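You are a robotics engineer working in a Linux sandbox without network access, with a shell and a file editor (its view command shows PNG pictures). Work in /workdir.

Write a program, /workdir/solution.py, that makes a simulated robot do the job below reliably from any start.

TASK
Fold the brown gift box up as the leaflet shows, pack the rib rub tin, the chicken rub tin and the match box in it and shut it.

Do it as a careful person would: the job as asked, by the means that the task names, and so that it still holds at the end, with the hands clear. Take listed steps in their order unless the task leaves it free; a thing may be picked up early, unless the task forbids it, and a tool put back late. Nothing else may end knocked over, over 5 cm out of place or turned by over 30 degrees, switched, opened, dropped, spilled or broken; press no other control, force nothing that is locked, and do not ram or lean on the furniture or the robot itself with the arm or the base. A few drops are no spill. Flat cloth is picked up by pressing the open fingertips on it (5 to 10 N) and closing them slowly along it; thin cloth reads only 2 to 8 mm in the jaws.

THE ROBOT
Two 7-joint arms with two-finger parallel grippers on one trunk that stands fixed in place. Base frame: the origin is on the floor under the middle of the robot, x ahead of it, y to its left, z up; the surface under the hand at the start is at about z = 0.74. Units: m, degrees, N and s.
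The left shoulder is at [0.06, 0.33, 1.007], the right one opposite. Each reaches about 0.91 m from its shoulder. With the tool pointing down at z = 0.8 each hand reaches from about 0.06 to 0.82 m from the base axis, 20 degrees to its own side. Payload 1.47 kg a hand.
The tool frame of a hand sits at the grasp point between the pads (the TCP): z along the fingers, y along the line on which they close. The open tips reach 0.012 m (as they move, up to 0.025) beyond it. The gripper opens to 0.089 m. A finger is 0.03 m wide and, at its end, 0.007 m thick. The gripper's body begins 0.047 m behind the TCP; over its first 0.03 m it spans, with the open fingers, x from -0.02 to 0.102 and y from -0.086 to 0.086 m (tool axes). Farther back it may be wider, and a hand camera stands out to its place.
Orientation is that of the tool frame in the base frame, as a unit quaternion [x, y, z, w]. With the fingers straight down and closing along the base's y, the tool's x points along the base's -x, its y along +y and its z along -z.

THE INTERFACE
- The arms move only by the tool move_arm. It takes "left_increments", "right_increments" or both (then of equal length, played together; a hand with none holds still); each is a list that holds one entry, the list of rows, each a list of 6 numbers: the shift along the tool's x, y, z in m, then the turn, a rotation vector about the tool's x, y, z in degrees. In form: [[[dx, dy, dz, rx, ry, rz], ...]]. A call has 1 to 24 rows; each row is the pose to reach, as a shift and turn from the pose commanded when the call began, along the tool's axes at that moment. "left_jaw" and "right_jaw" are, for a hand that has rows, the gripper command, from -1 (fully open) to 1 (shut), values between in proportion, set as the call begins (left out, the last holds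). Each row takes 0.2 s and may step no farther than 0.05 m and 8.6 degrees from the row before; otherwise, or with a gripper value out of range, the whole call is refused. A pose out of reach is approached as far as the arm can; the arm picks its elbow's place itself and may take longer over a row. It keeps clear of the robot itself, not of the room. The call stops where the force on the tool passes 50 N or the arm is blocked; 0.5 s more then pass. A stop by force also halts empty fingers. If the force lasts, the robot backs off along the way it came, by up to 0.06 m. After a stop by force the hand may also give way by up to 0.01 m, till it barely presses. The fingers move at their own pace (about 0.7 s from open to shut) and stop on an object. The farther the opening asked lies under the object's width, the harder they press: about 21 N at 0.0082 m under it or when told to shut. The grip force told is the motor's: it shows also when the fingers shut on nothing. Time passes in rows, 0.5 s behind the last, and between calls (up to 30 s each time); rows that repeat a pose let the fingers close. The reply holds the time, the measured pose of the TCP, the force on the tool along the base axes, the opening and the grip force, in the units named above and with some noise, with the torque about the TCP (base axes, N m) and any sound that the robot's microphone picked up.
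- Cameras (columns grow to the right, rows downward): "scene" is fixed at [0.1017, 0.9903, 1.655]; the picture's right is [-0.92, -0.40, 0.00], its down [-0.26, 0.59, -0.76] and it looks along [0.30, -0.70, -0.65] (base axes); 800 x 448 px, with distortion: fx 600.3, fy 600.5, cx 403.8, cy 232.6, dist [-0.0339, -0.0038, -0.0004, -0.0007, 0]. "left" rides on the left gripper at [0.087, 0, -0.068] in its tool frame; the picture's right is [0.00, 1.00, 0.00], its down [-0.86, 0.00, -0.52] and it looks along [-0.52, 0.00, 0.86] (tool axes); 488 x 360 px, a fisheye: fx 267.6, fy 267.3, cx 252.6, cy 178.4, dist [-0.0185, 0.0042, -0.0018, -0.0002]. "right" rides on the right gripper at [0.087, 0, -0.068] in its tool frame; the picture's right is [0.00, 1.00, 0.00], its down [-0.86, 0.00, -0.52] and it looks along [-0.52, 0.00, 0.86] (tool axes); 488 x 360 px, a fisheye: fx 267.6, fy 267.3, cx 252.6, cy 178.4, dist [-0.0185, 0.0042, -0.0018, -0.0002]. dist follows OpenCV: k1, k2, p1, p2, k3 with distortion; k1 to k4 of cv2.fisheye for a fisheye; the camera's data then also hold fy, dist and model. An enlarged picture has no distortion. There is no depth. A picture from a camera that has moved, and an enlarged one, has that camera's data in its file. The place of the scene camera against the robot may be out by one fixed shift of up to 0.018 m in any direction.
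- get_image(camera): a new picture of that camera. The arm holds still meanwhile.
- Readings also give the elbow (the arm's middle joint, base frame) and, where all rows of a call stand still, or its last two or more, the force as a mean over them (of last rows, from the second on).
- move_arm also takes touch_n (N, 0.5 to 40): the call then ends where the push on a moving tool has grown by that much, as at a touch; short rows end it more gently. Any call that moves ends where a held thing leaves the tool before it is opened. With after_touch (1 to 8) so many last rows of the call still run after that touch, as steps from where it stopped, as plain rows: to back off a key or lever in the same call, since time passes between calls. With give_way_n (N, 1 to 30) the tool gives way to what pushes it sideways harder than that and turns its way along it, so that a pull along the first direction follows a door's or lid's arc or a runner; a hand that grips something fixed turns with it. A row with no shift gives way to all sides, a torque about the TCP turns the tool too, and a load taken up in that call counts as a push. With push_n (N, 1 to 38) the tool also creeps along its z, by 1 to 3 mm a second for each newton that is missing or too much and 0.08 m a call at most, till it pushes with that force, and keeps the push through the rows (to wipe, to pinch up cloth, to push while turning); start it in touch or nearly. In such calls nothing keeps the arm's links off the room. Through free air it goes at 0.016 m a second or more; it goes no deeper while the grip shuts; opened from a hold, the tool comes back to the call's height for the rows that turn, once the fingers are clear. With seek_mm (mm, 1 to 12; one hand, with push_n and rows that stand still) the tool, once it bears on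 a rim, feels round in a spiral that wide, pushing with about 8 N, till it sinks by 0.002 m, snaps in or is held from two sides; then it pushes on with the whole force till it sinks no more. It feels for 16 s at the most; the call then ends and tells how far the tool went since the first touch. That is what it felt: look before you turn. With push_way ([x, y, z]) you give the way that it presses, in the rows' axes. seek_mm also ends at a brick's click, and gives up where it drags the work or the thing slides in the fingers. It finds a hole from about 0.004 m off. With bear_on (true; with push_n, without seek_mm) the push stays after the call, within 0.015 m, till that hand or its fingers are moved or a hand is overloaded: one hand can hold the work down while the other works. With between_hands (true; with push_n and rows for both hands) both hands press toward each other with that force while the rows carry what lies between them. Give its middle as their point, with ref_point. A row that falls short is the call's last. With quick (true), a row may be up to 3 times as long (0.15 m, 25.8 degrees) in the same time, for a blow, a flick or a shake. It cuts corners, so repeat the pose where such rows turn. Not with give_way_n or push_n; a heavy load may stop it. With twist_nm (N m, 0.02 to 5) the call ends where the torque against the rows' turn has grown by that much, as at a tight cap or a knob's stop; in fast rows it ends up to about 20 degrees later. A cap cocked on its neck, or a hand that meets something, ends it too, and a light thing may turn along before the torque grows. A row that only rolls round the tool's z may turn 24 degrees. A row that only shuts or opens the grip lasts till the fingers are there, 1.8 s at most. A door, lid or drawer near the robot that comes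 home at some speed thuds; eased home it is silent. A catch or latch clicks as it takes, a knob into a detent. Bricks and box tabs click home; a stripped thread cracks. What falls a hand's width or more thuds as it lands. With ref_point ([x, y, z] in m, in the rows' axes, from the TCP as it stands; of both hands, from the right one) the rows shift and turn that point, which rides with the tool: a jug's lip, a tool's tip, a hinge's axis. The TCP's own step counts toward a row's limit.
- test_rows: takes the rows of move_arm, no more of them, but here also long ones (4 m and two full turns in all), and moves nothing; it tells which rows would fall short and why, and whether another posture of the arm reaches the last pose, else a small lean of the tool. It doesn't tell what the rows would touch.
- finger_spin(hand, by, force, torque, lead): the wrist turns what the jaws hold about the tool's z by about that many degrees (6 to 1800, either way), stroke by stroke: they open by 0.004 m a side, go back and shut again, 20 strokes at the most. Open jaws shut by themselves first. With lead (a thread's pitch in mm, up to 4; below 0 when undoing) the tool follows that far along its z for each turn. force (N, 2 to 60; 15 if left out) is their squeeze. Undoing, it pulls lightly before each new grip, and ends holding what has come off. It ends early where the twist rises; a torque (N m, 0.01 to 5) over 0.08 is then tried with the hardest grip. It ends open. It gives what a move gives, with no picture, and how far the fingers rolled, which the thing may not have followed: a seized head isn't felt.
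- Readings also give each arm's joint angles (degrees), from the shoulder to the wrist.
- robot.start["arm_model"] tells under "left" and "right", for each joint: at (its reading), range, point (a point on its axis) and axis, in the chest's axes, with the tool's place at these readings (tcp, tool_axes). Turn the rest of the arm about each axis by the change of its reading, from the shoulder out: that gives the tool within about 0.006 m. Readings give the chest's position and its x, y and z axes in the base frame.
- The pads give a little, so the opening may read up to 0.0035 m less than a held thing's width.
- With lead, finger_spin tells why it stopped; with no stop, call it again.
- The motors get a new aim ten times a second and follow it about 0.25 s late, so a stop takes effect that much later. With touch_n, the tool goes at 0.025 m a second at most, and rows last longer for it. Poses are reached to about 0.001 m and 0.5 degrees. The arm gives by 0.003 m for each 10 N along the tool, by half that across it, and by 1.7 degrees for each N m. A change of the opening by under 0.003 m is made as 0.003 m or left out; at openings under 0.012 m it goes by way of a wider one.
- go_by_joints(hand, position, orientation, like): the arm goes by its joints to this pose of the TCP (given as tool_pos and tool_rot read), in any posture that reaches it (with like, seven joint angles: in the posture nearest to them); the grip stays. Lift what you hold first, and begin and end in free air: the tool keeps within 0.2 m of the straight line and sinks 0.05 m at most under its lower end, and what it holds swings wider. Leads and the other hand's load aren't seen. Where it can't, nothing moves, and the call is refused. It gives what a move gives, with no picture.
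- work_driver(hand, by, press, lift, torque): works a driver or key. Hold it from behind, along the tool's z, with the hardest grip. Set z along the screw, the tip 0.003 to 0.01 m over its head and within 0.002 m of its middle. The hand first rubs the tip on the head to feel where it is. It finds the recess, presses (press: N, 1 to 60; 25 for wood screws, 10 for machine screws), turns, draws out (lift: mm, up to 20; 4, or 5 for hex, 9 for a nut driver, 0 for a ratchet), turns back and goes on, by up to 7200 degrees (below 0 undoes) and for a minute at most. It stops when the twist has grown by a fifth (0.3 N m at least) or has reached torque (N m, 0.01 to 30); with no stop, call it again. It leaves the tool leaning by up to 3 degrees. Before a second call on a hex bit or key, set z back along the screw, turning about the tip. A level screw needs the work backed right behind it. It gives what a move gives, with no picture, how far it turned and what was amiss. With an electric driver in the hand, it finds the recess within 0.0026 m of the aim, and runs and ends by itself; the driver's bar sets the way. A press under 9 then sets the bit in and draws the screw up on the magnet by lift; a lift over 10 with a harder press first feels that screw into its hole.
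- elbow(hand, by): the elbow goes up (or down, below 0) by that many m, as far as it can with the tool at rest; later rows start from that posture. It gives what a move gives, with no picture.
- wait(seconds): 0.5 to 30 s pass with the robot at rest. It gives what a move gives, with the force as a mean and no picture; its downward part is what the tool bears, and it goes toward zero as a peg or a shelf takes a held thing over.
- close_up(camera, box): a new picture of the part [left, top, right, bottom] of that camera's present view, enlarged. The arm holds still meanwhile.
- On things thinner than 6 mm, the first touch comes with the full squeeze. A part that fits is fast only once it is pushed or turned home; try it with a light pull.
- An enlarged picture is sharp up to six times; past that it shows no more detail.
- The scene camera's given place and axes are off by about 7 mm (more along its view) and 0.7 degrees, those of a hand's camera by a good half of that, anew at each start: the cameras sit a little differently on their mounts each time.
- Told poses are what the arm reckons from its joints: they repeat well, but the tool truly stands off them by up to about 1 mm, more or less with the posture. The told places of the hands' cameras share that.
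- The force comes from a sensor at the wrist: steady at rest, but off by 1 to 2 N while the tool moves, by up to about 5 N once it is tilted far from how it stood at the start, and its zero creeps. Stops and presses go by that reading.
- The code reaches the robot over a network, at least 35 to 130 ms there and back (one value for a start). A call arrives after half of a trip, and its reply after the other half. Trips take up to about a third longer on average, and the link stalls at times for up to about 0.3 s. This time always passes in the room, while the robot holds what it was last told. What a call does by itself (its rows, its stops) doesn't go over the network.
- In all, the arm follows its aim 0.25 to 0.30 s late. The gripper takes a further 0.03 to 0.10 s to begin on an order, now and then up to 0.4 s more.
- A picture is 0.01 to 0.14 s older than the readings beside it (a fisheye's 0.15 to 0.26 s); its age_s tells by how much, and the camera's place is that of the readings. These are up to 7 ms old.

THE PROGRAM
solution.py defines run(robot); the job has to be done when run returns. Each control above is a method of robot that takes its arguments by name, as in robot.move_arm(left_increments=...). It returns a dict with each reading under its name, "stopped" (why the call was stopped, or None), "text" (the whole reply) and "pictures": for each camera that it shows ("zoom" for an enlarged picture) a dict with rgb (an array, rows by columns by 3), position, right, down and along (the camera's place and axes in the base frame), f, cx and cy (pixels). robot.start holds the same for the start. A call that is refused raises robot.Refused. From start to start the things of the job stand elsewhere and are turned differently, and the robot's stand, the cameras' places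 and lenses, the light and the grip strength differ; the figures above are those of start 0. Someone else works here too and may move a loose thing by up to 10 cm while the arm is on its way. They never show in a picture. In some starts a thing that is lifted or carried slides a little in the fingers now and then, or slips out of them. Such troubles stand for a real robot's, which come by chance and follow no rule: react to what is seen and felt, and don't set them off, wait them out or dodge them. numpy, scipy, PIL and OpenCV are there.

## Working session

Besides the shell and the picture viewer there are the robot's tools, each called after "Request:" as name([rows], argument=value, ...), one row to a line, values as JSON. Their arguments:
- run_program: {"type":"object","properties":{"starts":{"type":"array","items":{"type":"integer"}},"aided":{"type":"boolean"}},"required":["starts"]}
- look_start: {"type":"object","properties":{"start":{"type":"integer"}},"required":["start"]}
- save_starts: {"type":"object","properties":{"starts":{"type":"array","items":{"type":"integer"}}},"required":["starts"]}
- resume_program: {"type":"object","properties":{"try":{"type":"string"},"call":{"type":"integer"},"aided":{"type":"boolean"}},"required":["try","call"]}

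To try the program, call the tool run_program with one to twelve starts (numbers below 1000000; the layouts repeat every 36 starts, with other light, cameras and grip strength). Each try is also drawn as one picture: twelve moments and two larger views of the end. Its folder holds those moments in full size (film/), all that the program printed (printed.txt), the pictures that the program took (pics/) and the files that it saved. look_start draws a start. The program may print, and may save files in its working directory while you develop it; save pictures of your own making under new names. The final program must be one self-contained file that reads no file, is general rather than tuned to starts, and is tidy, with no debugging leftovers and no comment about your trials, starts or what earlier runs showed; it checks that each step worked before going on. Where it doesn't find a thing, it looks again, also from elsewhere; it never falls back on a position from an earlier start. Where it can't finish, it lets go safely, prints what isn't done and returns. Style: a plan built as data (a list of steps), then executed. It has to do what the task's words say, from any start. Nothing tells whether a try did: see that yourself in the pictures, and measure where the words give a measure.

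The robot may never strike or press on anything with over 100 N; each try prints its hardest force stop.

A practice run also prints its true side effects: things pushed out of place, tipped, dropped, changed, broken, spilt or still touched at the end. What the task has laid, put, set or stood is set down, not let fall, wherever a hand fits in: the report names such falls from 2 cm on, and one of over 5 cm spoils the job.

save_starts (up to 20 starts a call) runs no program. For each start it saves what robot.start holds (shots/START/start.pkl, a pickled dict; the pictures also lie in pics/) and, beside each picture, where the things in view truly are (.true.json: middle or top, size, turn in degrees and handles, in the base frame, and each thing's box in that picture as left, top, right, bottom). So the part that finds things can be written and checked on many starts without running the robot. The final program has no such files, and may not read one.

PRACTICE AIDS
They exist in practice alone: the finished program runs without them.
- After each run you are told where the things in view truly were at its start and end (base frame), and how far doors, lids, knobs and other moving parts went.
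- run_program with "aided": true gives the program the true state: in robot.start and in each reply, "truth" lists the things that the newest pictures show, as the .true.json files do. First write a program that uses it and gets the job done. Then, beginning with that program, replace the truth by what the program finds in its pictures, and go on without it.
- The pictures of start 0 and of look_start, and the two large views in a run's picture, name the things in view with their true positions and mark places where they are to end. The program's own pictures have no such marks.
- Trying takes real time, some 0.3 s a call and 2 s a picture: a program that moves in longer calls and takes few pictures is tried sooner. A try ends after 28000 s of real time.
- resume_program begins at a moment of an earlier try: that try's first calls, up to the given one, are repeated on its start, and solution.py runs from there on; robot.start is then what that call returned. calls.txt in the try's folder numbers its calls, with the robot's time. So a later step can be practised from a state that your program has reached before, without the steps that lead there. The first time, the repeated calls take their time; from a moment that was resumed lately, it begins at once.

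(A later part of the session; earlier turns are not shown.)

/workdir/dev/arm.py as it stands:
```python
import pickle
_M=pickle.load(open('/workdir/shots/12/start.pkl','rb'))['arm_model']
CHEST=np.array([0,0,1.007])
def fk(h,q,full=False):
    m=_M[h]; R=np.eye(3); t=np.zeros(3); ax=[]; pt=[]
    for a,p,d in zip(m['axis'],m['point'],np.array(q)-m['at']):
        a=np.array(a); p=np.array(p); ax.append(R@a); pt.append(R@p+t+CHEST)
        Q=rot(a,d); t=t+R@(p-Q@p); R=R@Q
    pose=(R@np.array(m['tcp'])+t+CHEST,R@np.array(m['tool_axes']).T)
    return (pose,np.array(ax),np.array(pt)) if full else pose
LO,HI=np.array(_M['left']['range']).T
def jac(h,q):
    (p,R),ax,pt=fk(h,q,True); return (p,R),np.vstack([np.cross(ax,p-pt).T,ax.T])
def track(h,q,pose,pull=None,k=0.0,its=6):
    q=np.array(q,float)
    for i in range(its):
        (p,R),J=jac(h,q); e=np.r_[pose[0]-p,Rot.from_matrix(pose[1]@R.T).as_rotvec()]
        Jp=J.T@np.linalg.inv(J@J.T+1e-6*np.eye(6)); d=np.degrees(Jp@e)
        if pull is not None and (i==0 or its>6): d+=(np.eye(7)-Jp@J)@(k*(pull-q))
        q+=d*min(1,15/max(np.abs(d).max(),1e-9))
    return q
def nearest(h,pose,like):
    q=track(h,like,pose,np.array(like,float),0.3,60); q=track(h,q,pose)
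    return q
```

```bash
cd /workdir && cat dev/build.py dev/dbg.py dev/rep.py dev/ov.py; ls runs | tail -5; ls runs/034*
```

```text
"""build.py [final] [stop=N] [from=RUN:STEP] [extra=file]"""
import sys,json,glob
A=dict(a.split('=') if '=' in a else (a,1) for a in sys.argv[1:])
src=''.join(open(f).read() for f in sorted(glob.glob('/workdir/src/p*.py')))
if 'final' not in A:
    d=open('/workdir/dev/dbg.py').read()
    if 'stop' in A: d=d.replace('STOP = 99',f"STOP = {A['stop']}")
    if 'from' in A:
        run,step=A['from'].split(':'); run=sorted(glob.glob(f'/workdir/runs/{run}*'))[-1]
        S=[e for e in map(json.loads,open(run+'/log.jsonl')) if e['kind']=='step' and e['step']==int(step)][0]
        d=d.replace('RESUME = None','RESUME = '+repr(S)); print(run,'call',S['n'],S['what'])
    src+=d
    if 'extra' in A: src+=open(A['extra']).read()
compile(src,'solution.py','exec'); open('/workdir/solution.py','w').write(src); print(len(src.split('\n')),'lines')


# ---- development harness
import json, sys, time
RESUME = None
STOP = 99
TRUE = {'front': 'front wall', 'back': 'back wall', 'lid': 'lid', 'flap': 'tuck flap'}
for _s in HANDS:
    TRUE.update({f'{_s} front ear': f'{_s} front ear', f'{_s} back ear': f'{_s} back ear', f'{_s} outer': f'{_s} outer wall', f'{_s} top': f'{_s} wall top', f'{_s} inner': f'{_s} inner wall', f'{_s} wing': f'{_s} lid wing'})
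def _plain(v):
    if isinstance(v, Thing): return dict(c=v.c.tolist(), R=v.R.tolist(), a={k: float(x) for k, x in v.angles.items()})
    if isinstance(v, (np.ndarray, np.generic)): return v.tolist()
    if callable(v): return v.__name__
    return str(v)
class Tap:
    def __init__(s, robot):
        s._r = robot; s.start = robot.start; s.Refused = robot.Refused; s.n = RESUME['n'] if RESUME else 0; s.f = open('log.jsonl', 'w'); s.t = robot.start['time']
    def log(s, **d): s.f.write(json.dumps(dict(n=s.n, **d), default=_plain) + '\n'); s.f.flush()
    def __getattr__(s, name):
        def f(**k):
            fr = sys._getframe(); at = []
            while fr:
                if fr.f_code.co_name in vars(Job): at.append(f'{fr.f_code.co_name}:{fr.f_lineno}')
                fr = fr.f_back
            aim = {h: [*s.job.arms.aim[h].p, *Rotation.from_matrix(s.job.arms.aim[h].R).as_quat()] for h in HANDS}
            try: r = getattr(s._r, name)(**k)
            except s.Refused as e: s.log(kind='refused', at=at, call=name, why=str(e)); raise
            s.n += 1; s.t = r.get('time', s.t)
            last = {a: (b[0][-1] if a.endswith('increments') else b) for a, b in k.items()}
            s.log(kind='call', at=at, call=name, args=last, aim=aim, truth=r.get('truth'), heard=[l for l in r['text'].split('\n') if l.startswith(('heard', 'stops so'))],
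                  r={a: b for a, b in r.items() if a.startswith(('left_', 'right_', 'time', 'stopped'))})
            return r
        return f
_find_box, _fit, _find_item = find_box, fit, find_item
def run(robot):
    global find_box, fit, find_item
    tap = Tap(robot); job = tap.job = Job(tap); arms = job.arms; first = 0; fits = []
    def fit(*a, **k): fits.append(_fit(*a, **k)); return fits[-1]
    def find_box(views, guess, *a, **k):
        fits.clear(); t = time.process_time(); r = _find_box(views, guess, *a, **k)
        tap.log(kind='look', guess=guess, box=r, found=fits[-1].found, wrong=fits[-1].wrong, fits=len(fits), cpu=time.process_time() - t, mounts=arms.mounts, hands=[v.hand for v in views]); return r
    def find_item(views, name, *a, **k):
        fits.clear(); r = _find_item(views, name, *a, **k); tap.log(kind='item', name=name, item=r, fits=[(f.found, f.wrong) for f in fits]); return r
    if RESUME:
        S = RESUME; first = S['step']; mk = lambda plates, d: Thing(plates, d['c'], np.array(d['R']), d['a'])
        job.edge = S['edge']; job.box = mk(BLANK.plates, S['box']); job.items = {n: mk(block(*ITEMS[n][1:]).plates, d) for n, d in S['items'].items()}
        job.held = S['held'] and (S['held'][0] and getattr(Job, S['held'][0]), *S['held'][1:]); arms.holding = S['holding']; arms.unsure = set(S['unsure'])
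        arms.aim = {h: Pose(np.array(p), np.array(R)) for h, (p, R) in S['aim'].items()}; arms.mounts = {h: np.array(m) for h, m in S['mounts'].items()}
        for k, v in S.get('more', {}).items(): setattr(job, k, v)
    for i, step in list(enumerate(PLAN))[first:STOP]:
        tap.log(kind='step', step=i, what=step.what, t=tap.t, edge=job.edge, box=job.box, items=job.items, held=job.held, holding=arms.holding, unsure=list(arms.unsure), aim=arms.aim, mounts=arms.mounts,
                more={k: v for k, v in vars(job).items() if k in ('packed',)})
        if not carry_out(job, step): print('GAVE UP at', i); return
    tap.log(kind='step', step=min(STOP, len(PLAN)), what='end', t=tap.t, edge=job.edge, box=job.box, items=job.items, held=job.held, holding=arms.holding, unsure=list(arms.unsure), aim=arms.aim, mounts=arms.mounts)
    print('end', tap.t)
"""rep.py RUN [first last] [-v]: a try's log in short."""
import sys,json,glob,numpy as np
from scipy.spatial.transform import Rotation as Rot
def load(run):
    run=sorted(glob.glob(f'/workdir/runs/{run}*'))[-1]; return run,[json.loads(l) for l in open(run+'/log.jsonl')]
short=lambda n:''.join(w[0] for w in n.split())
def tr(e): return {t['name'].replace('brown gift box ',''):t for t in e.get('truth') or []}
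def angles(T): return {short(n):round(t['now']) for n,t in T.items() if 'now' in t}
def tyaw(T):
    for a,c in (('left outer wall','right outer wall'),):
        if a in T and c in T: d=np.array(T[c]['pivot'])-T[a]['pivot']; return np.degrees(np.arctan2(d[1],d[0]))
    return T['brown gift box']['yaw']
yaw=lambda b:np.degrees(np.arctan2(b['R'][1][0],b['R'][0][0])); wrap=lambda a,p=360:(a+p/2)%p-p/2
I=lambda v:np.round(v).astype(int).tolist()
if __name__=='__main__':
    run,L=load(sys.argv[1]); nums=[int(a) for a in sys.argv[2:] if a.isdigit()]; a,b=(nums+[0,99][len(nums):]); v='-v' in sys.argv
    T={}; step=0; shown={}; print(run)
    for e in L:
        if e['kind']=='step':
            step=e['step']
            if a<=step<=b: print(f"## {step} {e['what']} t={e['t']:.0f} n={e['n']}")
        if e['kind']=='call': now=tr(e); T.update(now)
        if not a<=step<b: continue
        if e['kind']=='refused': print('  REFUSED',e['at'],e['why'][:150])
        if e['kind']=='look':
            t=T.get('brown gift box'); B=e['box']; A=angles(T); ch={k:x for k,x in A.items() if abs(x-shown.get(k,0))>2}; shown.update(ch)
            print(f"  #{e['n']} look {e['found']}/{e['wrong']}"+(f" x{e['fits']}" if e['fits']>1 else ''),*(['at',I(np.array(B['c'][:2])*1000),round(yaw(B))] if B else ['NONE']),*(['err',I((np.array(B['c'][:2])-t['centre'][:2])*1000),f"{wrap(yaw(B)-tyaw(T)):.1f}",
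                  ' '.join(f"{k[:2]}{B['a'][k]-T[n]['now']:+.0f}" for k,n in (('front','front wall'),('back','back wall'),('lid','lid'),('flap','tuck flap')) if k in B['a'] and n in T and abs(B['a'][k]-T[n]['now'])>2.5)] if B and t else []),'|',' '.join(f'{k}={x}' for k,x in ch.items()))
        if e['kind']=='item':
            t=T.get(e['name']); B=e['item']; print(f"  #{e['n']} {short(e['name'])}",max(e['fits'],default=None),*(['at',I(np.array(B['c'][:2])*1000)] if B else ['NONE']),*(['err',I((np.array(B['c'][:2])-t['centre'][:2])*1000),f"{wrap(yaw(B)-t['yaw'],180):.0f}"] if B and t else []))
        if e['kind']=='call' and e['call'] in('move_arm','go_by_joints'):
            r=e['r']; out=[]; odd=r['stopped'] or e['heard'] and 'heard' in e['heard'][-1]
            for h in ('left','right'):
                p=np.array(e['aim'][h][:3]); R=Rot.from_quat(e['aim'][h][3:]); k=e['args']
                if h+'_increments' in k: row=np.array(k[h+'_increments']); p,R=p+R.apply(row[:3]),R*Rot.from_rotvec(row[3:],degrees=True)
                elif k.get('hand')==h: p,R=np.array(k['position']),Rot.from_quat(k['orientation'])
                else: continue
                err=(np.array(r[h+'_tool_pos'])-p)*1000; ang=np.degrees((R.inv()*Rot.from_quat(r[h+'_tool_rot'])).magnitude()); F=np.array(r[h+'_contact_force']); q=np.array(r[h+'_joint angles'])
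                bad=('push_n' not in k and (np.linalg.norm(err)>5 or np.linalg.norm(F)>12)) or ang>2.5 or np.abs(q[[0,2,4,6]]).max()>168
                odd=odd or bad; out.append(f"{h[0]} e={I(err)} {ang:.1f} F={I(F)} o={r[h+'_opening']*1000:.1f}"+(f' q={I(q)}' if bad else ''))
            if v or odd:
                A=angles(now); ch={k:x for k,x in A.items() if abs(x-shown.get(k,0))>2}; shown.update(ch); t=now.get('brown gift box')
                print(f"  #{e['n']} {r['time']:.0f}s {e['at'][0]}",' '.join(out),(r['stopped'] or '')[11:70],*[h for h in e['heard'] if 'heard' in h],'|',*([I(np.array(t['centre'])*1000),t['yaw']] if t and v else []),' '.join(f'{k}={x}' for k,x in ch.items()))
"""ov.py RUN n [n...] [plate=angle ...]: the pictures of the looks at these calls with the fitted model."""
import sys; _a=sys.argv; __name__='m'
exec(open('/workdir/dev/off1.py').read()); exec(open('/workdir/dev/rep.py').read().split("if __name__")[0].replace('wrap=lambda','_w=lambda').replace('yaw=lambda','_y=lambda'))
def thing(d,plates=BLANK.plates): return Thing(plates,d['c'],np.array(d['R']),d['a'])
def views_at(run,L,n,count=2):
    M=[e for e in L if e['n']<=n and 'mounts' in e][-1]['mounts']; n0=L[0]['n']; out=[]
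    calls=[e for e in L if e['kind']=='call' and e['call']=='get_image']; files=sorted(glob.glob(run+'/pics/*t.png'),key=lambda f:int(f.split('/')[-1].split('_')[0]))[-len(calls):]
    for e,f in [(e,f) for e,f in zip(calls,files) if e['n']<=n][-count:]:
        h=e['args']['camera']; assert h in f.split('/')[-1]; out.append(View(h,loadpic(f),np.array(M[h])))
    return out
def draw(v,B,inner='card',col=None):
    im=v.picture['rgb'].copy(); _,idx,px,nm=v.outline(B); err=v.borders(px,nm,3,inner); bare=v.bare(B)
    for p,e,b in zip(px,err,bare): cv2.circle(im,tuple(np.round(p).astype(int)),1,(255,0,0) if b else (0,255,0) if np.isfinite(e) else (255,255,0),-1)
    return im
if 'ov.py' in _a[0]:
    import os; os.path.exists('/tmp/a.png') and os.remove('/tmp/a.png')
    run,L=load(_a[1]); A={k.replace('_',' '):float(x) for k,x in (a.split('=') for a in _a[2:] if '=' in a)}; ims=[]
    for n in [int(a) for a in _a[2:] if a.isdigit()]:
        e=[e for e in L if e['n']==n and e['kind'] in('look','item')][0]
        if e['kind']=='look': ims+=[draw(v,thing(e['box'] or e['guess']).bent(A)) for v in views_at(run,L,n,len(e['hands']))]
        else: v=views_at(run,L,n,1)[0]; ims.append(draw(v,thing(e['item'],block(*ITEMS[e['name']][1:]).plates),'other') if e['item'] else v.picture['rgb'])
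    c=2 if len(ims) in(2,4) else min(3,len(ims)); ims+=[ims[0]*0]*(-len(ims)%c)
    cv2.imwrite('/tmp/a.png',np.vstack([np.hstack(ims[i:i+c]) for i in range(0,len(ims),c)])[...,::-1])
033_start3
033_start30
033_start33
033_start34
034_start12
calls.txt
film
film.png
log.jsonl
pics
printed.txt
solution.py
```

```bash
cd /workdir && python3 dev/build.py && python3 -c "import ast;ast.parse(open('solution.py').read())" && wc -l solution.py
```

```text
1329 lines
1328 solution.py
```

Request:
run_program(starts=[12], aided=true)

```text
start 12: the program ran to its end; ended at 320 s after 203 calls; force stops 0; side effects: none; picture: runs/035_start12/film.png
truly, at the start (base frame, m): brown gift box middle [0.487, -0.042, 0.741], turned -94.0 degrees; rib rub tin middle [0.479, -0.463, 0.748], turned 100.0 degrees; brown gift box inside top [0.491, -0.043, 0.743], turned -94.0 degrees; chicken rub tin middle [0.592, -0.363, 0.748], turned 80.0 degrees; match box middle [0.486, 0.392, 0.748], turned 79.0 degrees; brown gift box left outer wall middle [0.498, 0.102, 0.741], turned to 0.0 degrees (shut 90.0, open 0.0); brown gift box left front ear middle [0.396, 0.1, 0.741], turned to -0.0 degrees (shut 90.0, open 0.0); brown gift box left wall top middle [0.501, 0.142, 0.741], turned to 0.0 degrees (shut 90.0, open 0.0); brown gift box left inner wall middle [0.504, 0.181, 0.741], turned to 0.0 degrees (shut 90.0, open 0.0); brown gift box left back ear middle [0.599, 0.084, 0.741], turned to 0.0 degrees (shut 90.0, open 0.0); brown gift box front wall middle [0.384, -0.034, 0.741], turned to 0.0 degrees (shut 90.0, open 0.0); brown gift box back wall middle [0.59, -0.05, 0.741], turned to -0.0 degrees (shut 90.0, open 0.0); brown gift box right inner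 wall middle [0.47, -0.266, 0.741], turned to 0.0 degrees (shut 90.0, open 0.0); brown gift box right front ear middle [0.375, -0.169, 0.741], turned to -0.0 degrees (shut 90.0, open 0.0); brown gift box left lid wing middle [0.701, 0.066, 0.741], turned to 0.0 degrees (shut 90.0, open 0.0); brown gift box right wall top middle [0.473, -0.227, 0.741], turned to 0.0 degrees (shut 90.0, open 0.0)
truly, at the end (base frame, m): brown gift box middle [0.317, 0.277, 0.741], turned -152.0 degrees; rib rub tin middle [0.479, -0.463, 0.748], turned 100.0 degrees; brown gift box inside top [0.319, 0.273, 0.743], turned -152.0 degrees; chicken rub tin middle [0.611, -0.384, 0.748], turned 80.0 degrees; match box middle [0.467, 0.487, 0.748], turned 70.0 degrees; brown gift box tuck flap middle [0.404, 0.111, 0.939], turned to 16.5 degrees (shut 90.0, open 0.0); brown gift box left lid wing middle [0.483, 0.194, 0.845], turned to -64.1 degrees (shut 90.0, open 0.0); brown gift box lid middle [0.378, 0.161, 0.86], turned to -23.6 degrees (shut 90.0, open 0.0); brown gift box left back ear middle [0.473, 0.271, 0.775], turned to -0.3 degrees (shut 90.0, open 0.0); brown gift box back wall middle [0.353, 0.208, 0.777], turned to 72.6 degrees (shut 90.0, open 0.0); brown gift box right lid wing middle [0.267, 0.103, 0.861], turned to 1.1 degrees (shut 90.0, open 0.0); brown gift box left front ear middle [0.4, 0.41, 0.774], turned to -0.7 degrees (shut 90.0, open 0.0); brown gift box left outer wall middle [0.446, 0.344, 0.742], turned to -0.2 degrees (shut 90.0, open 0.0); brown gift box left wall top middle [0.481, 0.363, 0.742], turned to 0.2 degrees (shut 90.0, open 0.0); brown gift box left inner wall middle [0.516, 0.381, 0.742], turned to -0.0 degrees (shut 90.0, open 0.0);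 brown gift box front wall middle [0.28, 0.347, 0.775], turned to 68.9 degrees (shut 90.0, open 0.0)
truly, parts that move: brown gift box left outer wall turns from 90 (shut) to 0 (open) degrees: 0 at the start, -1.5 to 0.6 on the way, -0.2 at the end; brown gift box left front ear turns from 90 (shut) to 0 (open) degrees: -0 at the start, -0.9 to -0 on the way, -0.7 at the end; brown gift box left wall top turns from 90 (shut) to 0 (open) degrees: 0 at the start, 0 to 0.9 on the way, 0.2 at the end; brown gift box left inner wall turns from 90 (shut) to 0 (open) degrees: 0 at the start, -0.1 to 0 on the way, -0 at the end; brown gift box left back ear turns from 90 (shut) to 0 (open) degrees: 0 at the start, -5.9 to 0.1 on the way, -0.3 at the end; brown gift box front wall turns from 90 (shut) to 0 (open) degrees: 0 at the start, 0 to 72.6 on the way, 68.9 at the end; brown gift box back wall turns from 90 (shut) to 0 (open) degrees: -0 at the start, -0 to 128.7 on the way, 72.6 at the end; brown gift box right inner wall turns from 90 (shut) to 0 (open) degrees: 0 at the start, 0 to 1.8 on the way, 1 at the end
Could not raise the front wall: the right hand did not get hold of the front wall.
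Could not raise the front wall: the right hand did not get hold of the front wall.
Could not fold the right back ear in: the right back ear did not fold.
Could not fold the right back ear in: the right back ear did not fold.
Could not fold the right front ear in: the left hand did not get hold of the front wall.
Could not fold the right front ear in: the box is not in view.
Could not fold the right front ear in: the box is not in view.
GAVE UP at 5
```

```bash
cd /workdir && python3 dev/rep.py 035 | cut -c1-220
```

```text
/workdir/runs/035_start12
## 0 find the box and the things to pack t=0 n=0
  #18 rrt [145, 0] at [480, -463] err [1, 0] 0
  #18 crt [141, 0] at [592, -363] err [0, 0] 0
  #18 mb [124, 0] at [485, 390] err [-1, -2] 0
## 1 make room for the folding t=18 n=18
  #21 mb [40, 0] at [485, 391] err [-1, -1] 0
  #26 mb [27, 1] at [484, 391] err [-1, -1] 0
  #28 34s set_down:1094 l e=[0, 0, 5] 0.2 F=[0, 0, 0] o=45.2 q=[24, 16, -33, 138, 13, 28, -120] row 4 (left hand): the force on the tool changed by as much | 
  #34 crt [35, 0] at [593, -362] err [1, 1] -0
  #39 crt [29, 0] at [594, -364] err [1, 0] 0
  #41 53s set_down:1094 r e=[0, 0, 5] 0.2 F=[0, 0, 0] o=54.0 row 4 (right hand): the force on the tool changed by as muc | 
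## 2 raise the front wall t=56 n=44
  #49 look 465/0 at [487, -43] -94 err [0, -1] 0.1  | 
  #58 look 397/0 at [437, 61] -87 err [0, -1] 0.0  | 
  #67 look 389/0 at [429, 77] -89 err [0, -1] 0.0  | 
  #82 look 375/0 at [439, 78] -85 err [0, -1] 0.0  | fw=20
  #91 look 382/0 at [430, 79] -89 err [0, -1] -0.1  | 
  #106 look 373/0 at [435, 81] -88 err [0, -1] 0.2  | fw=24
  #115 look 374/0 at [428, 80] -90 err [0, 0] 0.1  | 
  #128 look 316/0 at [431, 75] -90 err [1, -1] 0.2  | fw=70
## 3 raise the back wall t=196 n=130
## 4 fold the right back ear in t=231 n=141
  #144 look 215/1 at [495, 0] -90 err [0, -1] -0.0  | bw=84
  #147 240s fold_ear:980 r e=[0, -17, -2] 0.7 F=[-7, -23, 2] o=0.0 q=[14, 31, -7, 126, 101, 60, 138]  | rbe=9 llw=15 bw=81 l=4
  #152 look 195/2 at [483, 9] -96 err [1, 0] 5.4  | rbe=1 llw=6
  #158 look 443/1 at [482, 8] -95 err [0, -2] 5.5  | llw=3
  #164 look 226/0 at [482, 10] -95 err [1, 0] 5.1  | llw=0 l=1
  #167 267s fold_ear:980 r e=[-3, -15, -6] 0.7 F=[-7, -20, -5] o=0.0 q=[14, 28, -4, 131, 107, 56, 140]  | rbe=11 llw=14 bw=77
  #172 look 180/0 at [469, 24] -102 err [0, 0] 4.4  | rbe=1 llw=7
  #178 look 443/0 at [469, 23] -102 err [1, -1] 4.2  | llw=4
  #184 look 210/0 at [468, 24] -102 err [0, 0] 4.2  | llw=0
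  #187 294s fold_ear:980 r e=[-6, -14, -7] 0.5 F=[-10, -20, -5] o=0.0 q=[24, 24, -10, 138, 120, 55, 138]  | rbe=10 llw=14 l=4
  #192 look 306/6 at [461, 42] -111 err [5, 0] 2.8 fr-3 li-3 | rbe=1 llw=8
## 5 fold the right front ear in t=300 n=192
  #200 look 31/112 x27 NONE | llw=-64 bw=73 l=-24 tf=16
  #203 look 31/110 x27 NONE | 
```

View /workdir/runs/035_start12/film.png

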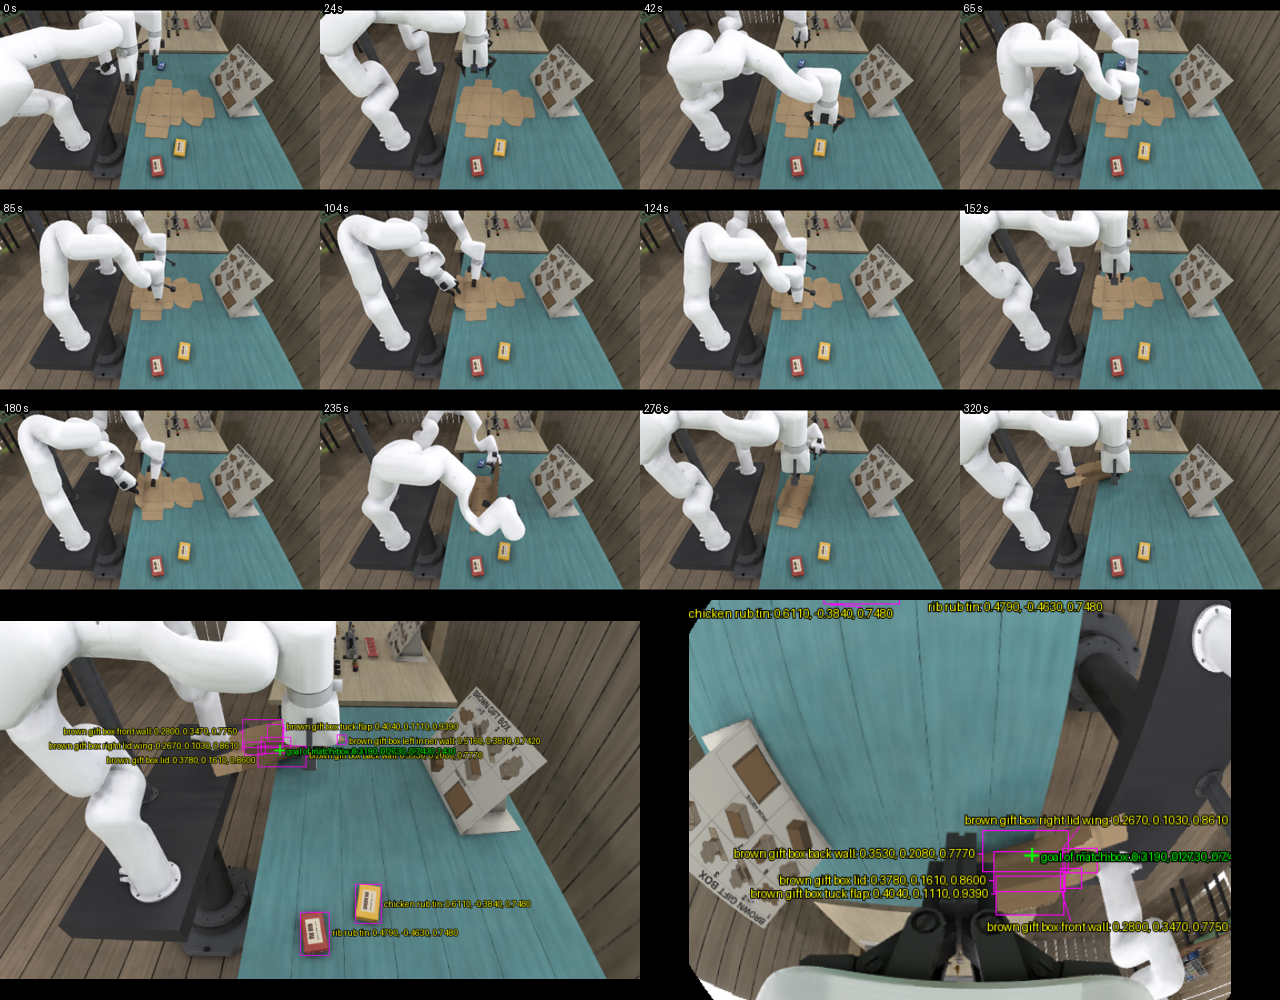

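```bash
cd /workdir && python3 dev/rep.py 035 2 5 -v | cut -c1-200 | sed -n '14,32p;70,105p'; echo; python3 dev/rep.py 034 4 8 -v | cut -c1-200 | head -50
```

```text
  #60 81s stroke:870 l e=[1, -1, 0] 0.1 F=[0, -1, 0] o=0.0 r e=[0, 1, 1] 0.1 F=[0, 0, 0] o=0.0  | [437, 62, 741] -87.0 
  #61 83s stroke:871 l e=[1, -1, -3] 0.2 F=[-3, 3, 7] o=0.0 r e=[0, 2, -4] 0.2 F=[-2, -3, 8] o=0.0  | [437, 62, 741] -87.0 
  #62 84s stroke:874 l e=[3, -4, 2] 0.7 F=[0, -4, 10] o=0.0 r e=[0, 0, 3] 0.1 F=[2, -2, 4] o=0.0  | [430, 77, 741] -89.0 
  #63 85s stroke:876 l e=[-1, -1, -1] 0.1 F=[0, -1, 0] o=0.0 r e=[0, 0, -1] 0.2 F=[0, 0, 0] o=0.0  | [429, 78, 742] -89.0 
  #64 88s drag_to_edge:891 l e=[1, 0, 0] 0.3 F=[0, 0, -1] o=0.0 r e=[0, 1, 1] 0.2 F=[0, 0, 0] o=0.0  | [429, 78, 742] -89.0 
  #67 look 389/0 at [429, 77] -89 err [0, -1] 0.0  | 
  #68 92s hook_front:924 l e=[1, -1, 0] 0.3 F=[1, 0, 0] o=0.0  | [429, 78, 742] -89.0 
  #69 94s hook_front:925 l e=[1, 0, -5] 0.4 F=[-7, 2, 19] o=0.0  | [430, 78, 741] -89.0 
  #70 97s hook_front:926 r e=[0, -1, 0] 0.2 F=[0, 0, 0] o=0.0  | [430, 78, 741] -89.0 
  #71 98s hook_front:927 r e=[0, 0, 0] 0.3 F=[0, 0, 0] o=58.0  | [430, 78, 741] -89.0 
  #72 101s hook_front:928 r e=[0, -1, -1] 0.2 F=[-2, 0, -4] o=58.8  | [435, 76, 741] -87.0 fw=27
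  #73 103s hook_front:929 r e=[1, 0, 2] 1.8 F=[0, 0, 3] o=6.4  | [442, 75, 741] -85.0 fw=46
  #74 104s draw_back:752 r e=[0, 0, 0] 0.1 F=[-1, -1, -1] o=34.1  | [442, 75, 741] -85.0 fw=33
  #75 106s draw_back:754 l e=[1, 0, -4] 0.3 F=[0, -1, 0] o=0.0 r e=[0, 0, 0] 0.3 F=[0, 0, 0] o=34.1  | [439, 79, 742] -85.0 fw=20
  #76 109s stand_by:701 l e=[0, 0, 0] 0.1 F=[0, 0, -1] o=0.0  | [439, 79, 742] -85.0 
  #77 112s stand_by:701 r e=[0, 0, -1] 0.0 F=[0, 0, 0] o=34.1  | [439, 79, 742] -85.0 
  #78 114s drag_to_edge:884 l e=[0, 0, 0] 0.3 F=[0, 0, 0] o=0.0  | [439, 79, 742] -85.0 
  #79 116s drag_to_edge:884 r e=[0, 1, -1] 0.3 F=[0, 0, 0] o=34.1  | [439, 79, 742] -85.0 
  #82 look 375/0 at [439, 78] -85 err [0, -1] 0.0  | 
  #128 look 316/0 at [431, 75] -90 err [1, -1] 0.2  | 
  #129 195s raise_front:910 r e=[0, 0, 0] 0.2 F=[0, 0, 0] o=20.0  | [430, 76, 741] -90.0 
  #130 196s raise_front:911 r e=[0, 0, 0] 0.1 F=[0, 0, 0] o=2.9  | [431, 76, 742] -90.0 
## 3 raise the back wall t=196 n=130
  #131 198s raise_back:951 r e=[1, 0, 0] 0.3 F=[0, 0, 0] o=2.9  | [440, 77, 795] -90.0 fw=66
  #132 200s raise_back:953 l e=[0, 0, 0] 0.3 F=[-1, -2, 0] o=0.0  | [440, 77, 795] -90.0 
  #133 202s raise_back:954 l e=[0, 0, -1] 0.2 F=[-1, -1, 0] o=50.4  | [440, 77, 795] -90.0 
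  #134 204s raise_back:955 l e=[0, 0, 0] 0.2 F=[-1, -1, 0] o=2.9  | [440, 76, 800] -90.0 fw=71
  #135 208s raise_back:957 l e=[1, 2, 1] 0.8 F=[2, 0, 0] o=3.2 r e=[-2, 0, 0] 0.5 F=[-4, -2, 3] o=3.2  | [492, 2, 742] -89.0 l=7
  #136 210s raise_back:958 l e=[1, 0, 4] 1.4 F=[1, 0, 8] o=3.2 r e=[0, 0, 0] 0.2 F=[-2, -1, 0] o=3.2  | [494, 1, 742] -90.0 fw=57 l=-4
  #138 225s raise_back:960 l e=[0, 0, 0] 0.4 F=[-1, -1, 2] o=2.9 r e=[0, -1, 0] 0.1 F=[0, 0, 0] o=2.9  | [495, 1, 742] -90.0 fw=71 l=0
  #139 226s draw_back:752 r e=[0, -1, 0] 0.1 F=[0, 0, 0] o=30.8  | [495, 1, 742] -90.0 
  #140 228s draw_back:754 r e=[0, -1, 0] 0.3 F=[0, 0, 0] o=30.8  | [495, 1, 742] -90.0 bw=84
  #141 231s stand_by:701 r e=[0, 0, 0] 0.1 F=[0, 0, 0] o=30.8  | [495, 1, 742] -90.0 
## 4 fold the right back ear in t=231 n=141
  #144 look 215/1 at [495, 0] -90 err [0, -1] -0.0  | 
  #145 235s fold_ear:978 r e=[1, -1, 0] 0.1 F=[0, 0, 0] o=30.8  | [495, 1, 742] -90.0 
  #146 237s fold_ear:979 r e=[0, -1, -1] 0.2 F=[0, 0, -1] o=0.0  | [495, 1, 742] -90.0 
  #147 240s fold_ear:980 r e=[0, -17, -2] 0.7 F=[-7, -23, 2] o=0.0 q=[14, 31, -7, 126, 101, 60, 138]  | [481, 40, 742] -103.0 rbe=9 llw=15 bw=81 l=4
  #148 243s fold_ear:981 r e=[0, 0, 0] 0.3 F=[0, 0, 0] o=0.0  | [481, 10, 742] -96.0 llw=6 rbe=1
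  #149 245s stand_by:701 r e=[0, 0, 0] 0.4 F=[0, 0, 0] o=0.0  | [482, 9, 742] -96.0 
  #152 look 195/2 at [483, 9] -96 err [1, 0] 5.4  | 
  #153 248s draw_back:752 l e=[0, 0, 0] 0.1 F=[-2, -2, 0] o=30.8  | [482, 9, 741] -96.0 llw=3
  #154 249s draw_back:754 l e=[-1, 0, 0] 0.3 F=[-1, -2, 0] o=30.8  | [482, 10, 741] -95.0 
  #155 251s stand_by:701 l e=[0, 1, 0] 0.2 F=[0, 0, -1] o=30.8  | [482, 10, 741] -95.0 
  #158 look 443/1 at [482, 8] -95 err [0, -2] 5.5  | 
  #159 255s take_hold:773 l e=[0, 0, 0] 0.2 F=[-2, -2, 0] o=30.8  | [482, 10, 741] -95.0 
  #160 256s take_hold:774 l e=[-1, 0, -1] 0.3 F=[-1, -2, 0] o=44.9  | [482, 10, 741] -95.0 
  #161 258s take_hold:775 l e=[0, 0, 0] 0.1 F=[-1, -2, 0] o=2.9  | [481, 10, 742] -95.0 llw=0 l=1
  #164 look 226/0 at [482, 10] -95 err [1, 0] 5.1  | 
  #165 262s fold_ear:978 r e=[0, -1, 0] 0.1 F=[0, 0, 0] o=0.0  | [481, 10, 742] -95.0 
  #166 263s fold_ear:979 r e=[0, -1, -1] 0.3 F=[0, 0, 0] o=0.0  | [481, 10, 742] -95.0 
  #167 267s fold_ear:980 r e=[-3, -15, -6] 0.7 F=[-7, -20, -5] o=0.0 q=[14, 28, -4, 131, 107, 56, 140]  | [472, 53, 742] -108.0 rbe=11 llw=14 bw=77
  #168 270s fold_ear:981 r e=[1, 0, 0] 0.4 F=[0, 0, 0] o=0.0  | [468, 25, 742] -103.0 llw=7 rbe=1
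  #169 272s stand_by:701 r e=[0, 0, 0] 0.2 F=[0, 0, 0] o=0.0  | [468, 24, 742] -102.0 
  #172 look 180/0 at [469, 24] -102 err [0, 0] 4.4  | 

/workdir/runs/034_start12
## 4 fold the left back ear in t=160 n=105
  #108 look 263/2 at [495, 0] -90 err [1, -1] 0.2  | fw=71 bw=75
  #109 165s fold_ear:947 l e=[0, 0, 0] 0.3 F=[-1, -1, 0] o=30.8  | [495, 1, 742] -90.0 
  #110 166s fold_ear:948 l e=[0, 0, 0] 0.1 F=[-1, -1, 0] o=0.0  | [495, 1, 742] -90.0 
  #111 170s fold_ear:949 l e=[-1, 0, 0] 0.5 F=[-2, -1, 0] o=0.0  | [496, 0, 742] -91.0 lbe=165 bw=64
  #112 173s fold_ear:950 l e=[0, 1, 0] 0.1 F=[-1, -1, 0] o=0.0  | [495, 1, 742] -90.0 lbe=85
  #113 175s stand_by:666 l e=[0, 0, 0] 0.2 F=[0, 0, 0] o=0.0  | [495, 1, 742] -90.0 
  #116 look 314/1 at [495, 1] -90 err [0, 0] 0.7  | 
## 5 fold the left front ear in t=176 n=116
  #119 look 319/1 at [495, 0] -90 err [0, -1] 0.7  | 
  #120 182s fold_ear:947 l e=[-1, 0, 0] 0.2 F=[-1, -1, 0] o=0.0  | [495, 1, 742] -90.0 
  #121 184s fold_ear:948 l e=[0, 0, 0] 0.1 F=[-1, -1, 0] o=0.0  | [495, 1, 742] -90.0 
  #122 187s fold_ear:949 l e=[1, 1, 1] 0.1 F=[1, 0, 1] o=0.0  | [493, 2, 741] -90.0 lfe=172
  #123 190s fold_ear:950 l e=[0, 0, 0] 0.1 F=[-1, -1, 0] o=0.0  | [495, 1, 742] -90.0 lfe=89
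  #124 194s stand_by:666 l e=[0, 0, 0] 0.3 F=[0, 0, 0] o=0.0  | [495, 1, 742] -90.0 
  #127 look 323/1 at [495, 1] -90 err [0, 0] 0.2  | 
## 6 fold the right front ear in t=195 n=127
  #128 196s hold_ears:747 r e=[0, 0, 0] 0.2 F=[0, 0, 1] o=2.9  | [496, 1, 742] -90.0 fw=90
  #131 look 320/0 at [496, 1] -90 err [0, 0] -0.0  | 
  #132 204s hold_ears:756 l e=[0, 0, 0] 0.1 F=[0, 0, 0] o=0.0  | [496, 1, 742] -90.0 bw=67
  #133 206s hold_ears:757 l e=[0, 0, 0] 0.3 F=[0, 0, 0] o=55.3  | [496, 1, 742] -90.0 
  #134 207s hold_ears:758 l e=[0, 0, 0] 0.1 F=[0, 0, 0] o=3.2  | [496, 1, 742] -90.0 lbe=90
  #135 209s hold_ears:761 l e=[4, -2, 15] 0.5 F=[-4, 3, 26] o=3.2 q=[-9, 26, 37, 123, -26, 38, -134]  | [495, 0, 742] -91.0 bw=76
  #136 210s hold_ears:762 l e=[5, -3, 15] 0.6 F=[-3, 2, 26] o=3.2 q=[-8, 28, 36, 123, -29, 36, -132]  | [495, 0, 742] -91.0 bw=88
  #137 211s hold_ears:763 l e=[0, 0, 0] 0.3 F=[2, 0, -1] o=3.2  | [493, 2, 742] -89.0 
  #138 212s draw_back:714 r e=[0, 0, 0] 0.3 F=[0, 0, 0] o=30.8  | [492, 1, 742] -90.0 
  #139 215s draw_back:716 r e=[0, 1, 0] 0.2 F=[0, 0, 0] o=30.8  | [492, 1, 742] -90.0 
  #140 220s stand_by:666 r e=[0, 0, 0] 0.2 F=[0, 0, 0] o=30.8  | [492, 1, 742] -90.0 
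  #143 look 236/2 at [493, 2] -90 err [1, 1] 0.1 fl-3 | 
  #144 225s fold_ear:947 r e=[0, 0, 0] 0.3 F=[0, 0, 0] o=30.8  | [493, 1, 742] -90.0 
  #145 226s fold_ear:948 r e=[-1, 0, 0] 0.4 F=[0, 0, 0] o=0.0  | [492, 1, 742] -90.0 
  #146 230s fold_ear:949 r e=[2, -1, 1] 0.7 F=[2, -3, 2] o=0.0  | [488, 4, 742] -92.0 rfe=161 lfe=93 rbe=10
  #147 233s fold_ear:950 r e=[0, 0, 0] 0.3 F=[0, 0, 0] o=0.0  | [491, 2, 742] -90.0 
  #148 236s stand_by:666 r e=[0, -1, 0] 0.3 F=[0, 0, 0] o=0.0  | [491, 1, 742] -90.0 lfe=90 rfe=83
  #151 look 280/1 at [492, 2] -90 err [1, 1] 1.7  | 
  #152 239s draw_back:714 l e=[0, 0, 0] 0.3 F=[0, 0, -1] o=30.8  | [491, 1, 741] -90.0 lbe=85 bw=78 fw=70 rbe=1
  #153 241s draw_back:716 l e=[0, 0, 0] 0.0 F=[0, -1, 0] o=30.8 q=[-30, -3, 40, 129, 2, 52, -171]  | [491, 1, 741] -90.0 
  #154 247s stand_by:666 l e=[0, 0, 0] 0.3 F=[0, -1, 0] o=30.8  | [491, 1, 741] -90.0 
  #157 look 501/1 at [491, 1] -90 err [0, 0] 1.6  | 
  #158 252s hold_front:738 r e=[0, 0, 0] 0.1 F=[0, 0, 1] o=0.0  | [491, 1, 741] -90.0 
  #159 254s hold_front:739 r e=[0, 0, 0] 0.1 F=[0, 0, 0] o=44.9  | [491, 1, 741] -90.0 
  #160 255s hold_front:740 r e=[0, 0, 0] 0.2 F=[0, 0, 0] o=2.9  | [492, 1, 742] -90.0 
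  #161 257s hold_ears:747 r e=[0, 0, 0] 0.2 F=[-1, -1, 1] o=2.9  | [492, 1, 742] -90.0 fw=90 bw=74
  #164 look 279/0 at [492, 0] -90 err [0, -1] 0.0  | 
  #165 264s hold_ears:756 l e=[0, 0, 0] 0.1 F=[0, 0, 0] o=30.8  | [492, 1, 742] -90.0 
  #166 266s hold_ears:757 l e=[0, -1, 0] 0.1 F=[0, 0, -1] o=54.9  | [492, 1, 742] -90.0 
  #167 267s hold_ears:758 l e=[-1, 0, -1] 0.1 F=[0, 0, 0] o=3.2  | [492, 1, 742] -90.0 lbe=90
  #168 269s hold_ears:761 l e=[3, -3, 14] 0.5 F=[-6, 3, 26] o=3.6 q=[-9, 25, 37, 124, -26, 37, -134]  | [491, 0, 742] -91.0 lfe=93
  #169 270s hold_ears:762 l e=[4, -3, 15] 0.5 F=[-3, 3, 26] o=3.6 q=[-8, 27, 36, 124, -28, 36, -133]  | [491, 0, 742] -91.0 bw=87
```

```bash
cd /workdir && grep -n "def hook_front" -A22 runs/034_start12/solution.py; grep -n "def press" -A10 runs/034_start12/solution.py; python3 dev/rep.py 034 2 3 -v | grep -E "hook|raise_front" | cut -c1-200; python3 dev/rep.py 035 2 3 -v | grep -E "hook|raise_front" | cut -c1-200; cat dev/dry2.py | head -120
```

```text
879:    def hook_front(self):
880-        arms, box, opening = self.arms, self.box, 0.058
881-        pinch = self.on_front(box.bent(front=57))
882-
883-        def hook(y, z):
884-            return pad(box.P(72, y, z), pinch.R, opening, box.V(0, -1, 0))
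885-
886-        def on_floor(z):
887-            return tip(box.P(-50, 25, z), rot((1, 0, 0), -15) @ rot((0, 1, 0), 10) @ down(0))
888-
889-        arms.move({'left': [on_floor(60), on_floor(10)]}, {'left': 0})
890-        arms.press({'left': [on_floor(10)] * 8}, 20, bear_on=True)
891-        arms.go('right', hook(-141, -22).shifted(box.V(0, 0.04, 0.13)), 'hook')
892-        arms.move({'right': [hook(-141, 30), hook(-141, -22)]}, {'right': opening}, step=0.03)
893-        arms.move({'right': [hook(-126, -22), hook(-122, -5), hook(-117, 10), pinch]}, step=0.007)
894-        arms.grip({'right': 0})
895-        arms.has('right', PINCHED, 0.0012, 'the front wall')
896-        self.box = box.bent(front=57)
897-        self.draw_back('left')
898-
899-    def raise_back(self):
900-        """The right hand tips the blank, so that the left one can pinch the lid's wing and bend the back wall by it."""
901-        arms, box, bench = self.arms, self.box, self.bench
595:    def press(self, ways, force, **options):
596-        """Leads hands along their ways while they push along their fingers."""
597-        self.play(paced(self.aim, ways, 0.045, 8.4), (), push_n=force, **options)
598-        for hand in ways:
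599-            aim = self.aim[hand]
600-            self.aim[hand] = aim.back((aim.p - self.pose(hand).p + self.force(hand) * GIVE) @ aim.R[:, 2])
601-            self.unsure.add(hand)
602-
603-    def go(self, hand, pose, posture):
604-        """Brings a hand through free air to a pose, with the arm in one of the postures."""
605-        stopped = self.call('go_by_joints', hand=hand, position=pose.p.tolist(), like=list(POSTURES[posture]),
--
1188:    def press_lid(self):
1189-        arms, box = self.arms, self.box
1190-        R = pointing(-UP, box.V(-1, 0, 0))
1191-
1192-        def at(z):
1193-            return tip(box.P(0, -48, z), R)
1194-
1195-        arms.move({'left': [at(125)] * 3}, {'left': 0})
1196-        arms.move({'left': [at(72)]}, step=0.005, touch_n=18)
1197-        self.box = box.bent(lid=90, flap=90)
1198-        self.draw_back('left')
  #77 100s hook_front:889 l e=[0, -1, 0] 0.3 F=[0, 0, 0] o=0.0  | [429, 80, 742] -90.0 
  #78 102s hook_front:890 l e=[1, -2, -5] 0.7 F=[-6, 6, 20] o=0.0  | [430, 79, 741] -90.0 
  #79 104s hook_front:891 r e=[-1, 0, 1] 0.2 F=[0, 0, 0] o=0.0  | [430, 79, 741] -90.0 
  #80 106s hook_front:892 r e=[0, 0, 1] 0.2 F=[0, 0, 0] o=58.0  | [430, 79, 741] -90.0 
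  #81 110s hook_front:893 r e=[-1, -1, -1] 0.4 F=[-2, -2, -3] o=58.8  | [433, 77, 749] -89.0 fw=15 bw=6
  #82 111s hook_front:894 r e=[2, 3, 2] 1.4 F=[5, 5, -2] o=4.0  | [433, 73, 742] -88.0 fw=53 bw=1
  #85 121s raise_front:873 r e=[0, 0, 3] 0.5 F=[1, 0, 6] o=2.9  | [432, 65, 742] -90.0 fw=70
  #86 123s raise_front:874 r e=[0, -1, 3] 0.5 F=[0, 0, 0] o=20.0  | [430, 65, 742] -90.0 
  #90 125s raise_front:875 r e=[0, 0, 0] 0.1 F=[0, 0, 0] o=20.0  | [430, 65, 742] -90.0 
  #91 126s raise_front:876 r e=[0, 0, 0] 0.1 F=[0, 0, 0] o=2.9  | [431, 65, 742] -90.0 
  #68 92s hook_front:924 l e=[1, -1, 0] 0.3 F=[1, 0, 0] o=0.0  | [429, 78, 742] -89.0 
  #69 94s hook_front:925 l e=[1, 0, -5] 0.4 F=[-7, 2, 19] o=0.0  | [430, 78, 741] -89.0 
  #70 97s hook_front:926 r e=[0, -1, 0] 0.2 F=[0, 0, 0] o=0.0  | [430, 78, 741] -89.0 
  #71 98s hook_front:927 r e=[0, 0, 0] 0.3 F=[0, 0, 0] o=58.0  | [430, 78, 741] -89.0 
  #72 101s hook_front:928 r e=[0, -1, -1] 0.2 F=[-2, 0, -4] o=58.8  | [435, 76, 741] -87.0 fw=27
  #73 103s hook_front:929 r e=[1, 0, 2] 1.8 F=[0, 0, 3] o=6.4  | [442, 75, 741] -85.0 fw=46
  #92 132s hook_front:924 l e=[0, 0, 0] 0.1 F=[0, 0, 0] o=0.0  | [430, 80, 742] -89.0 
  #93 134s hook_front:925 l e=[1, -1, -5] 0.4 F=[-8, 3, 20] o=0.0  | [430, 80, 741] -89.0 
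  #94 136s hook_front:926 r e=[-1, 1, 0] 0.3 F=[0, 0, 0] o=0.0  | [430, 80, 741] -89.0 
  #95 138s hook_front:927 r e=[0, 0, 0] 0.1 F=[0, 0, 0] o=58.0  | [431, 80, 741] -89.0 fw=15
  #96 141s hook_front:928 r e=[0, -1, 0] 0.1 F=[-1, 0, -1] o=58.4  | [431, 79, 741] -89.0 fw=33
  #97 142s hook_front:929 r e=[2, -1, 3] 1.3 F=[1, -2, 3] o=4.4  | [437, 79, 741] -87.0 fw=53
  #116 170s hook_front:924 l e=[0, -1, 1] 0.2 F=[0, 0, 0] o=0.0  | [428, 80, 741] -90.0 
  #117 172s hook_front:925 l e=[1, -1, -5] 0.4 F=[-8, 4, 20] o=0.0  | [428, 80, 741] -90.0 
  #118 174s hook_front:926 r e=[0, 0, 0] 0.1 F=[0, 0, 0] o=0.0  | [428, 80, 741] -90.0 
  #119 176s hook_front:927 r e=[0, 0, 1] 0.1 F=[0, 0, 1] o=58.4  | [429, 80, 741] -90.0 fw=17
  #120 179s hook_front:928 r e=[0, 0, 0] 0.2 F=[0, 0, -1] o=58.4  | [429, 80, 741] -90.0 fw=34
  #121 180s hook_front:929 r e=[2, 0, 2] 1.1 F=[3, 0, 2] o=3.6  | [433, 79, 741] -88.0 fw=54
  #124 190s raise_front:908 r e=[0, 1, 3] 0.7 F=[0, -1, 8] o=2.9  | [431, 77, 742] -90.0 fw=70
  #125 192s raise_front:909 r e=[-1, 0, 3] 0.7 F=[0, 0, 0] o=20.0  | [430, 76, 741] -90.0 
  #129 195s raise_front:910 r e=[0, 0, 0] 0.2 F=[0, 0, 0] o=20.0  | [430, 76, 741] -90.0 
  #130 196s raise_front:911 r e=[0, 0, 0] 0.1 F=[0, 0, 0] o=2.9  | [431, 76, 742] -90.0 
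"""Kinematic stand-in for the robot: postures and clearances of the plan. usage: dry2.py edge first last [best tags]"""
import sys,pickle
for f in ('p1_base','p2_model','p3_see','p4_arms','p5_job'): exec(open(f'/workdir/src/{f}.py').read())
Rot=Rotation; np.set_printoptions(precision=2,suppress=True,linewidth=200)
def tipz(o): return 0.055*np.sqrt(1-((o/2-0.009)/0.055)**2)-0.0299
_c=open('/workdir/dev/clear.py').read().split('\n',1)[1].replace("SAMP={n:_samples(v[3]) for n,v in PANELS.items()}","PANELS=BLANK.plates; SAMP={n:_samples(v.outline*1000) for n,v in PANELS.items()}")
exec(_c); exec(open('/workdir/dev/arm.py').read())
def between(a,b,t): return Pose(*a).toward(Pose(*b),t)
def apart(a,b): return Pose(*a).gap(Pose(*b))[1]
_d=open('/workdir/dev/dry.py').read(); _d=_d[_d.index('def links'):].replace('s.job.B if s.job and getattr(s.job,\'still\',True) else None','s.job.box if s.moving else None').replace('s.job.B','s.job.box'); exec(_d)
class Dry2(Dry):
    moving=False
    def name(s):
        f=sys._getframe()
        while not (f.f_code.co_name in vars(Job) and f.f_code.co_name!='hold'): f=f.f_back
        s.tag=f.f_code.co_name[:12]+f':{f.f_lineno}'
    def move_arm(s,**k):
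        s.name(); r=Dry.move_arm(s,**k)
        if k.get('touch_n')==4: r['stopped']='stopped in row 1 as was asked'
        if k.get('push_n')==15: r['text']='click click'
        return r
    def go_by_joints(s,**k): s.name(); s.tag=s.tag+' '+[n for n,v in POSTURES.items() if list(v)==k['like']][0]; return Dry.go_by_joints(s,**k)
    def check(s,res,B=None):
        Dry.check(s,res,B); e=s.job.edge
        for h in HANDS:
            p,R=fk(h,s.q[h]); W=np.vstack([q/1000@R.T+p for _,q in skin(s.o[h])]); rad=np.zeros(len(W))
            for n,a,b,r in links(h,s.q[h]): W=np.vstack([W,np.linspace(a,b,6)]); rad=np.r_[rad,[r]*6]
            z=W[:,2]-TABLE; d=(e+0.49+0.8*np.clip(z,0,0.3)-W[:,0])*0.78-rad; k=f'{h[0]}~leaflet'; res[k]=min(res.get(k,1e9),d[z<0.33].min()*1000 if (z<0.33).any() else 1e9)
            s.low+=[(s.tag,*w[:2]) for w,r in zip(W,rad) if w[2]-r<TABLE+0.024]
def setup(edge,quiet=False):
    r=Dry2(); r.low=[]; j=Job(r); r.job=j; j.edge=edge; j.box=BLANK.laid((edge+0.17,-0.03),-80); r.quiet=quiet
    j.items={n:block(*ITEMS[n][1:]).laid(p,y) for n,p,y in (('match box',(edge+0.15,0.42),79),('rib rub tin',(edge+0.12,-0.46),140),('chicken rub tin',(edge+0.28,-0.38),20))}
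    Job.look=lambda s:s.box; Job.survey=lambda s:s.look_round(); Arms.views=lambda s,h=HANDS:[]; globals()['left_behind']=lambda *a:False; Job.see_item=lambda s,*a:True; Arms.has=lambda s,*a:None
    return r,j
if __name__=='__main__':
    r,j=setup(float(sys.argv[1])); a,b=int(sys.argv[2]),int(sys.argv[3]); only='-q' in sys.argv; r.moving='-m' in sys.argv
    _rep=r.report
    def rep(hs,worst,res):
        if only and min([w[0] for w in worst.values()])>=15 and min(res.values(),default=99)>=r.show: return
        _rep(hs,worst,res)
    r.report=rep
    for i,st in enumerate(PLAN[:b]):
        r.quiet=i<a
        if i==a: r.runs=[]
        if i>=a: print('##',i,st.what)
        if st.hold: j.hold(*st.hold)
        getattr(j,st.action.__name__)(*st.details)
    r.quiet=False; print('time',r.t)
    best(r.runs,[t for t,*_ in r.runs if any(t.endswith(' '+w) for w in sys.argv[4:])])
```

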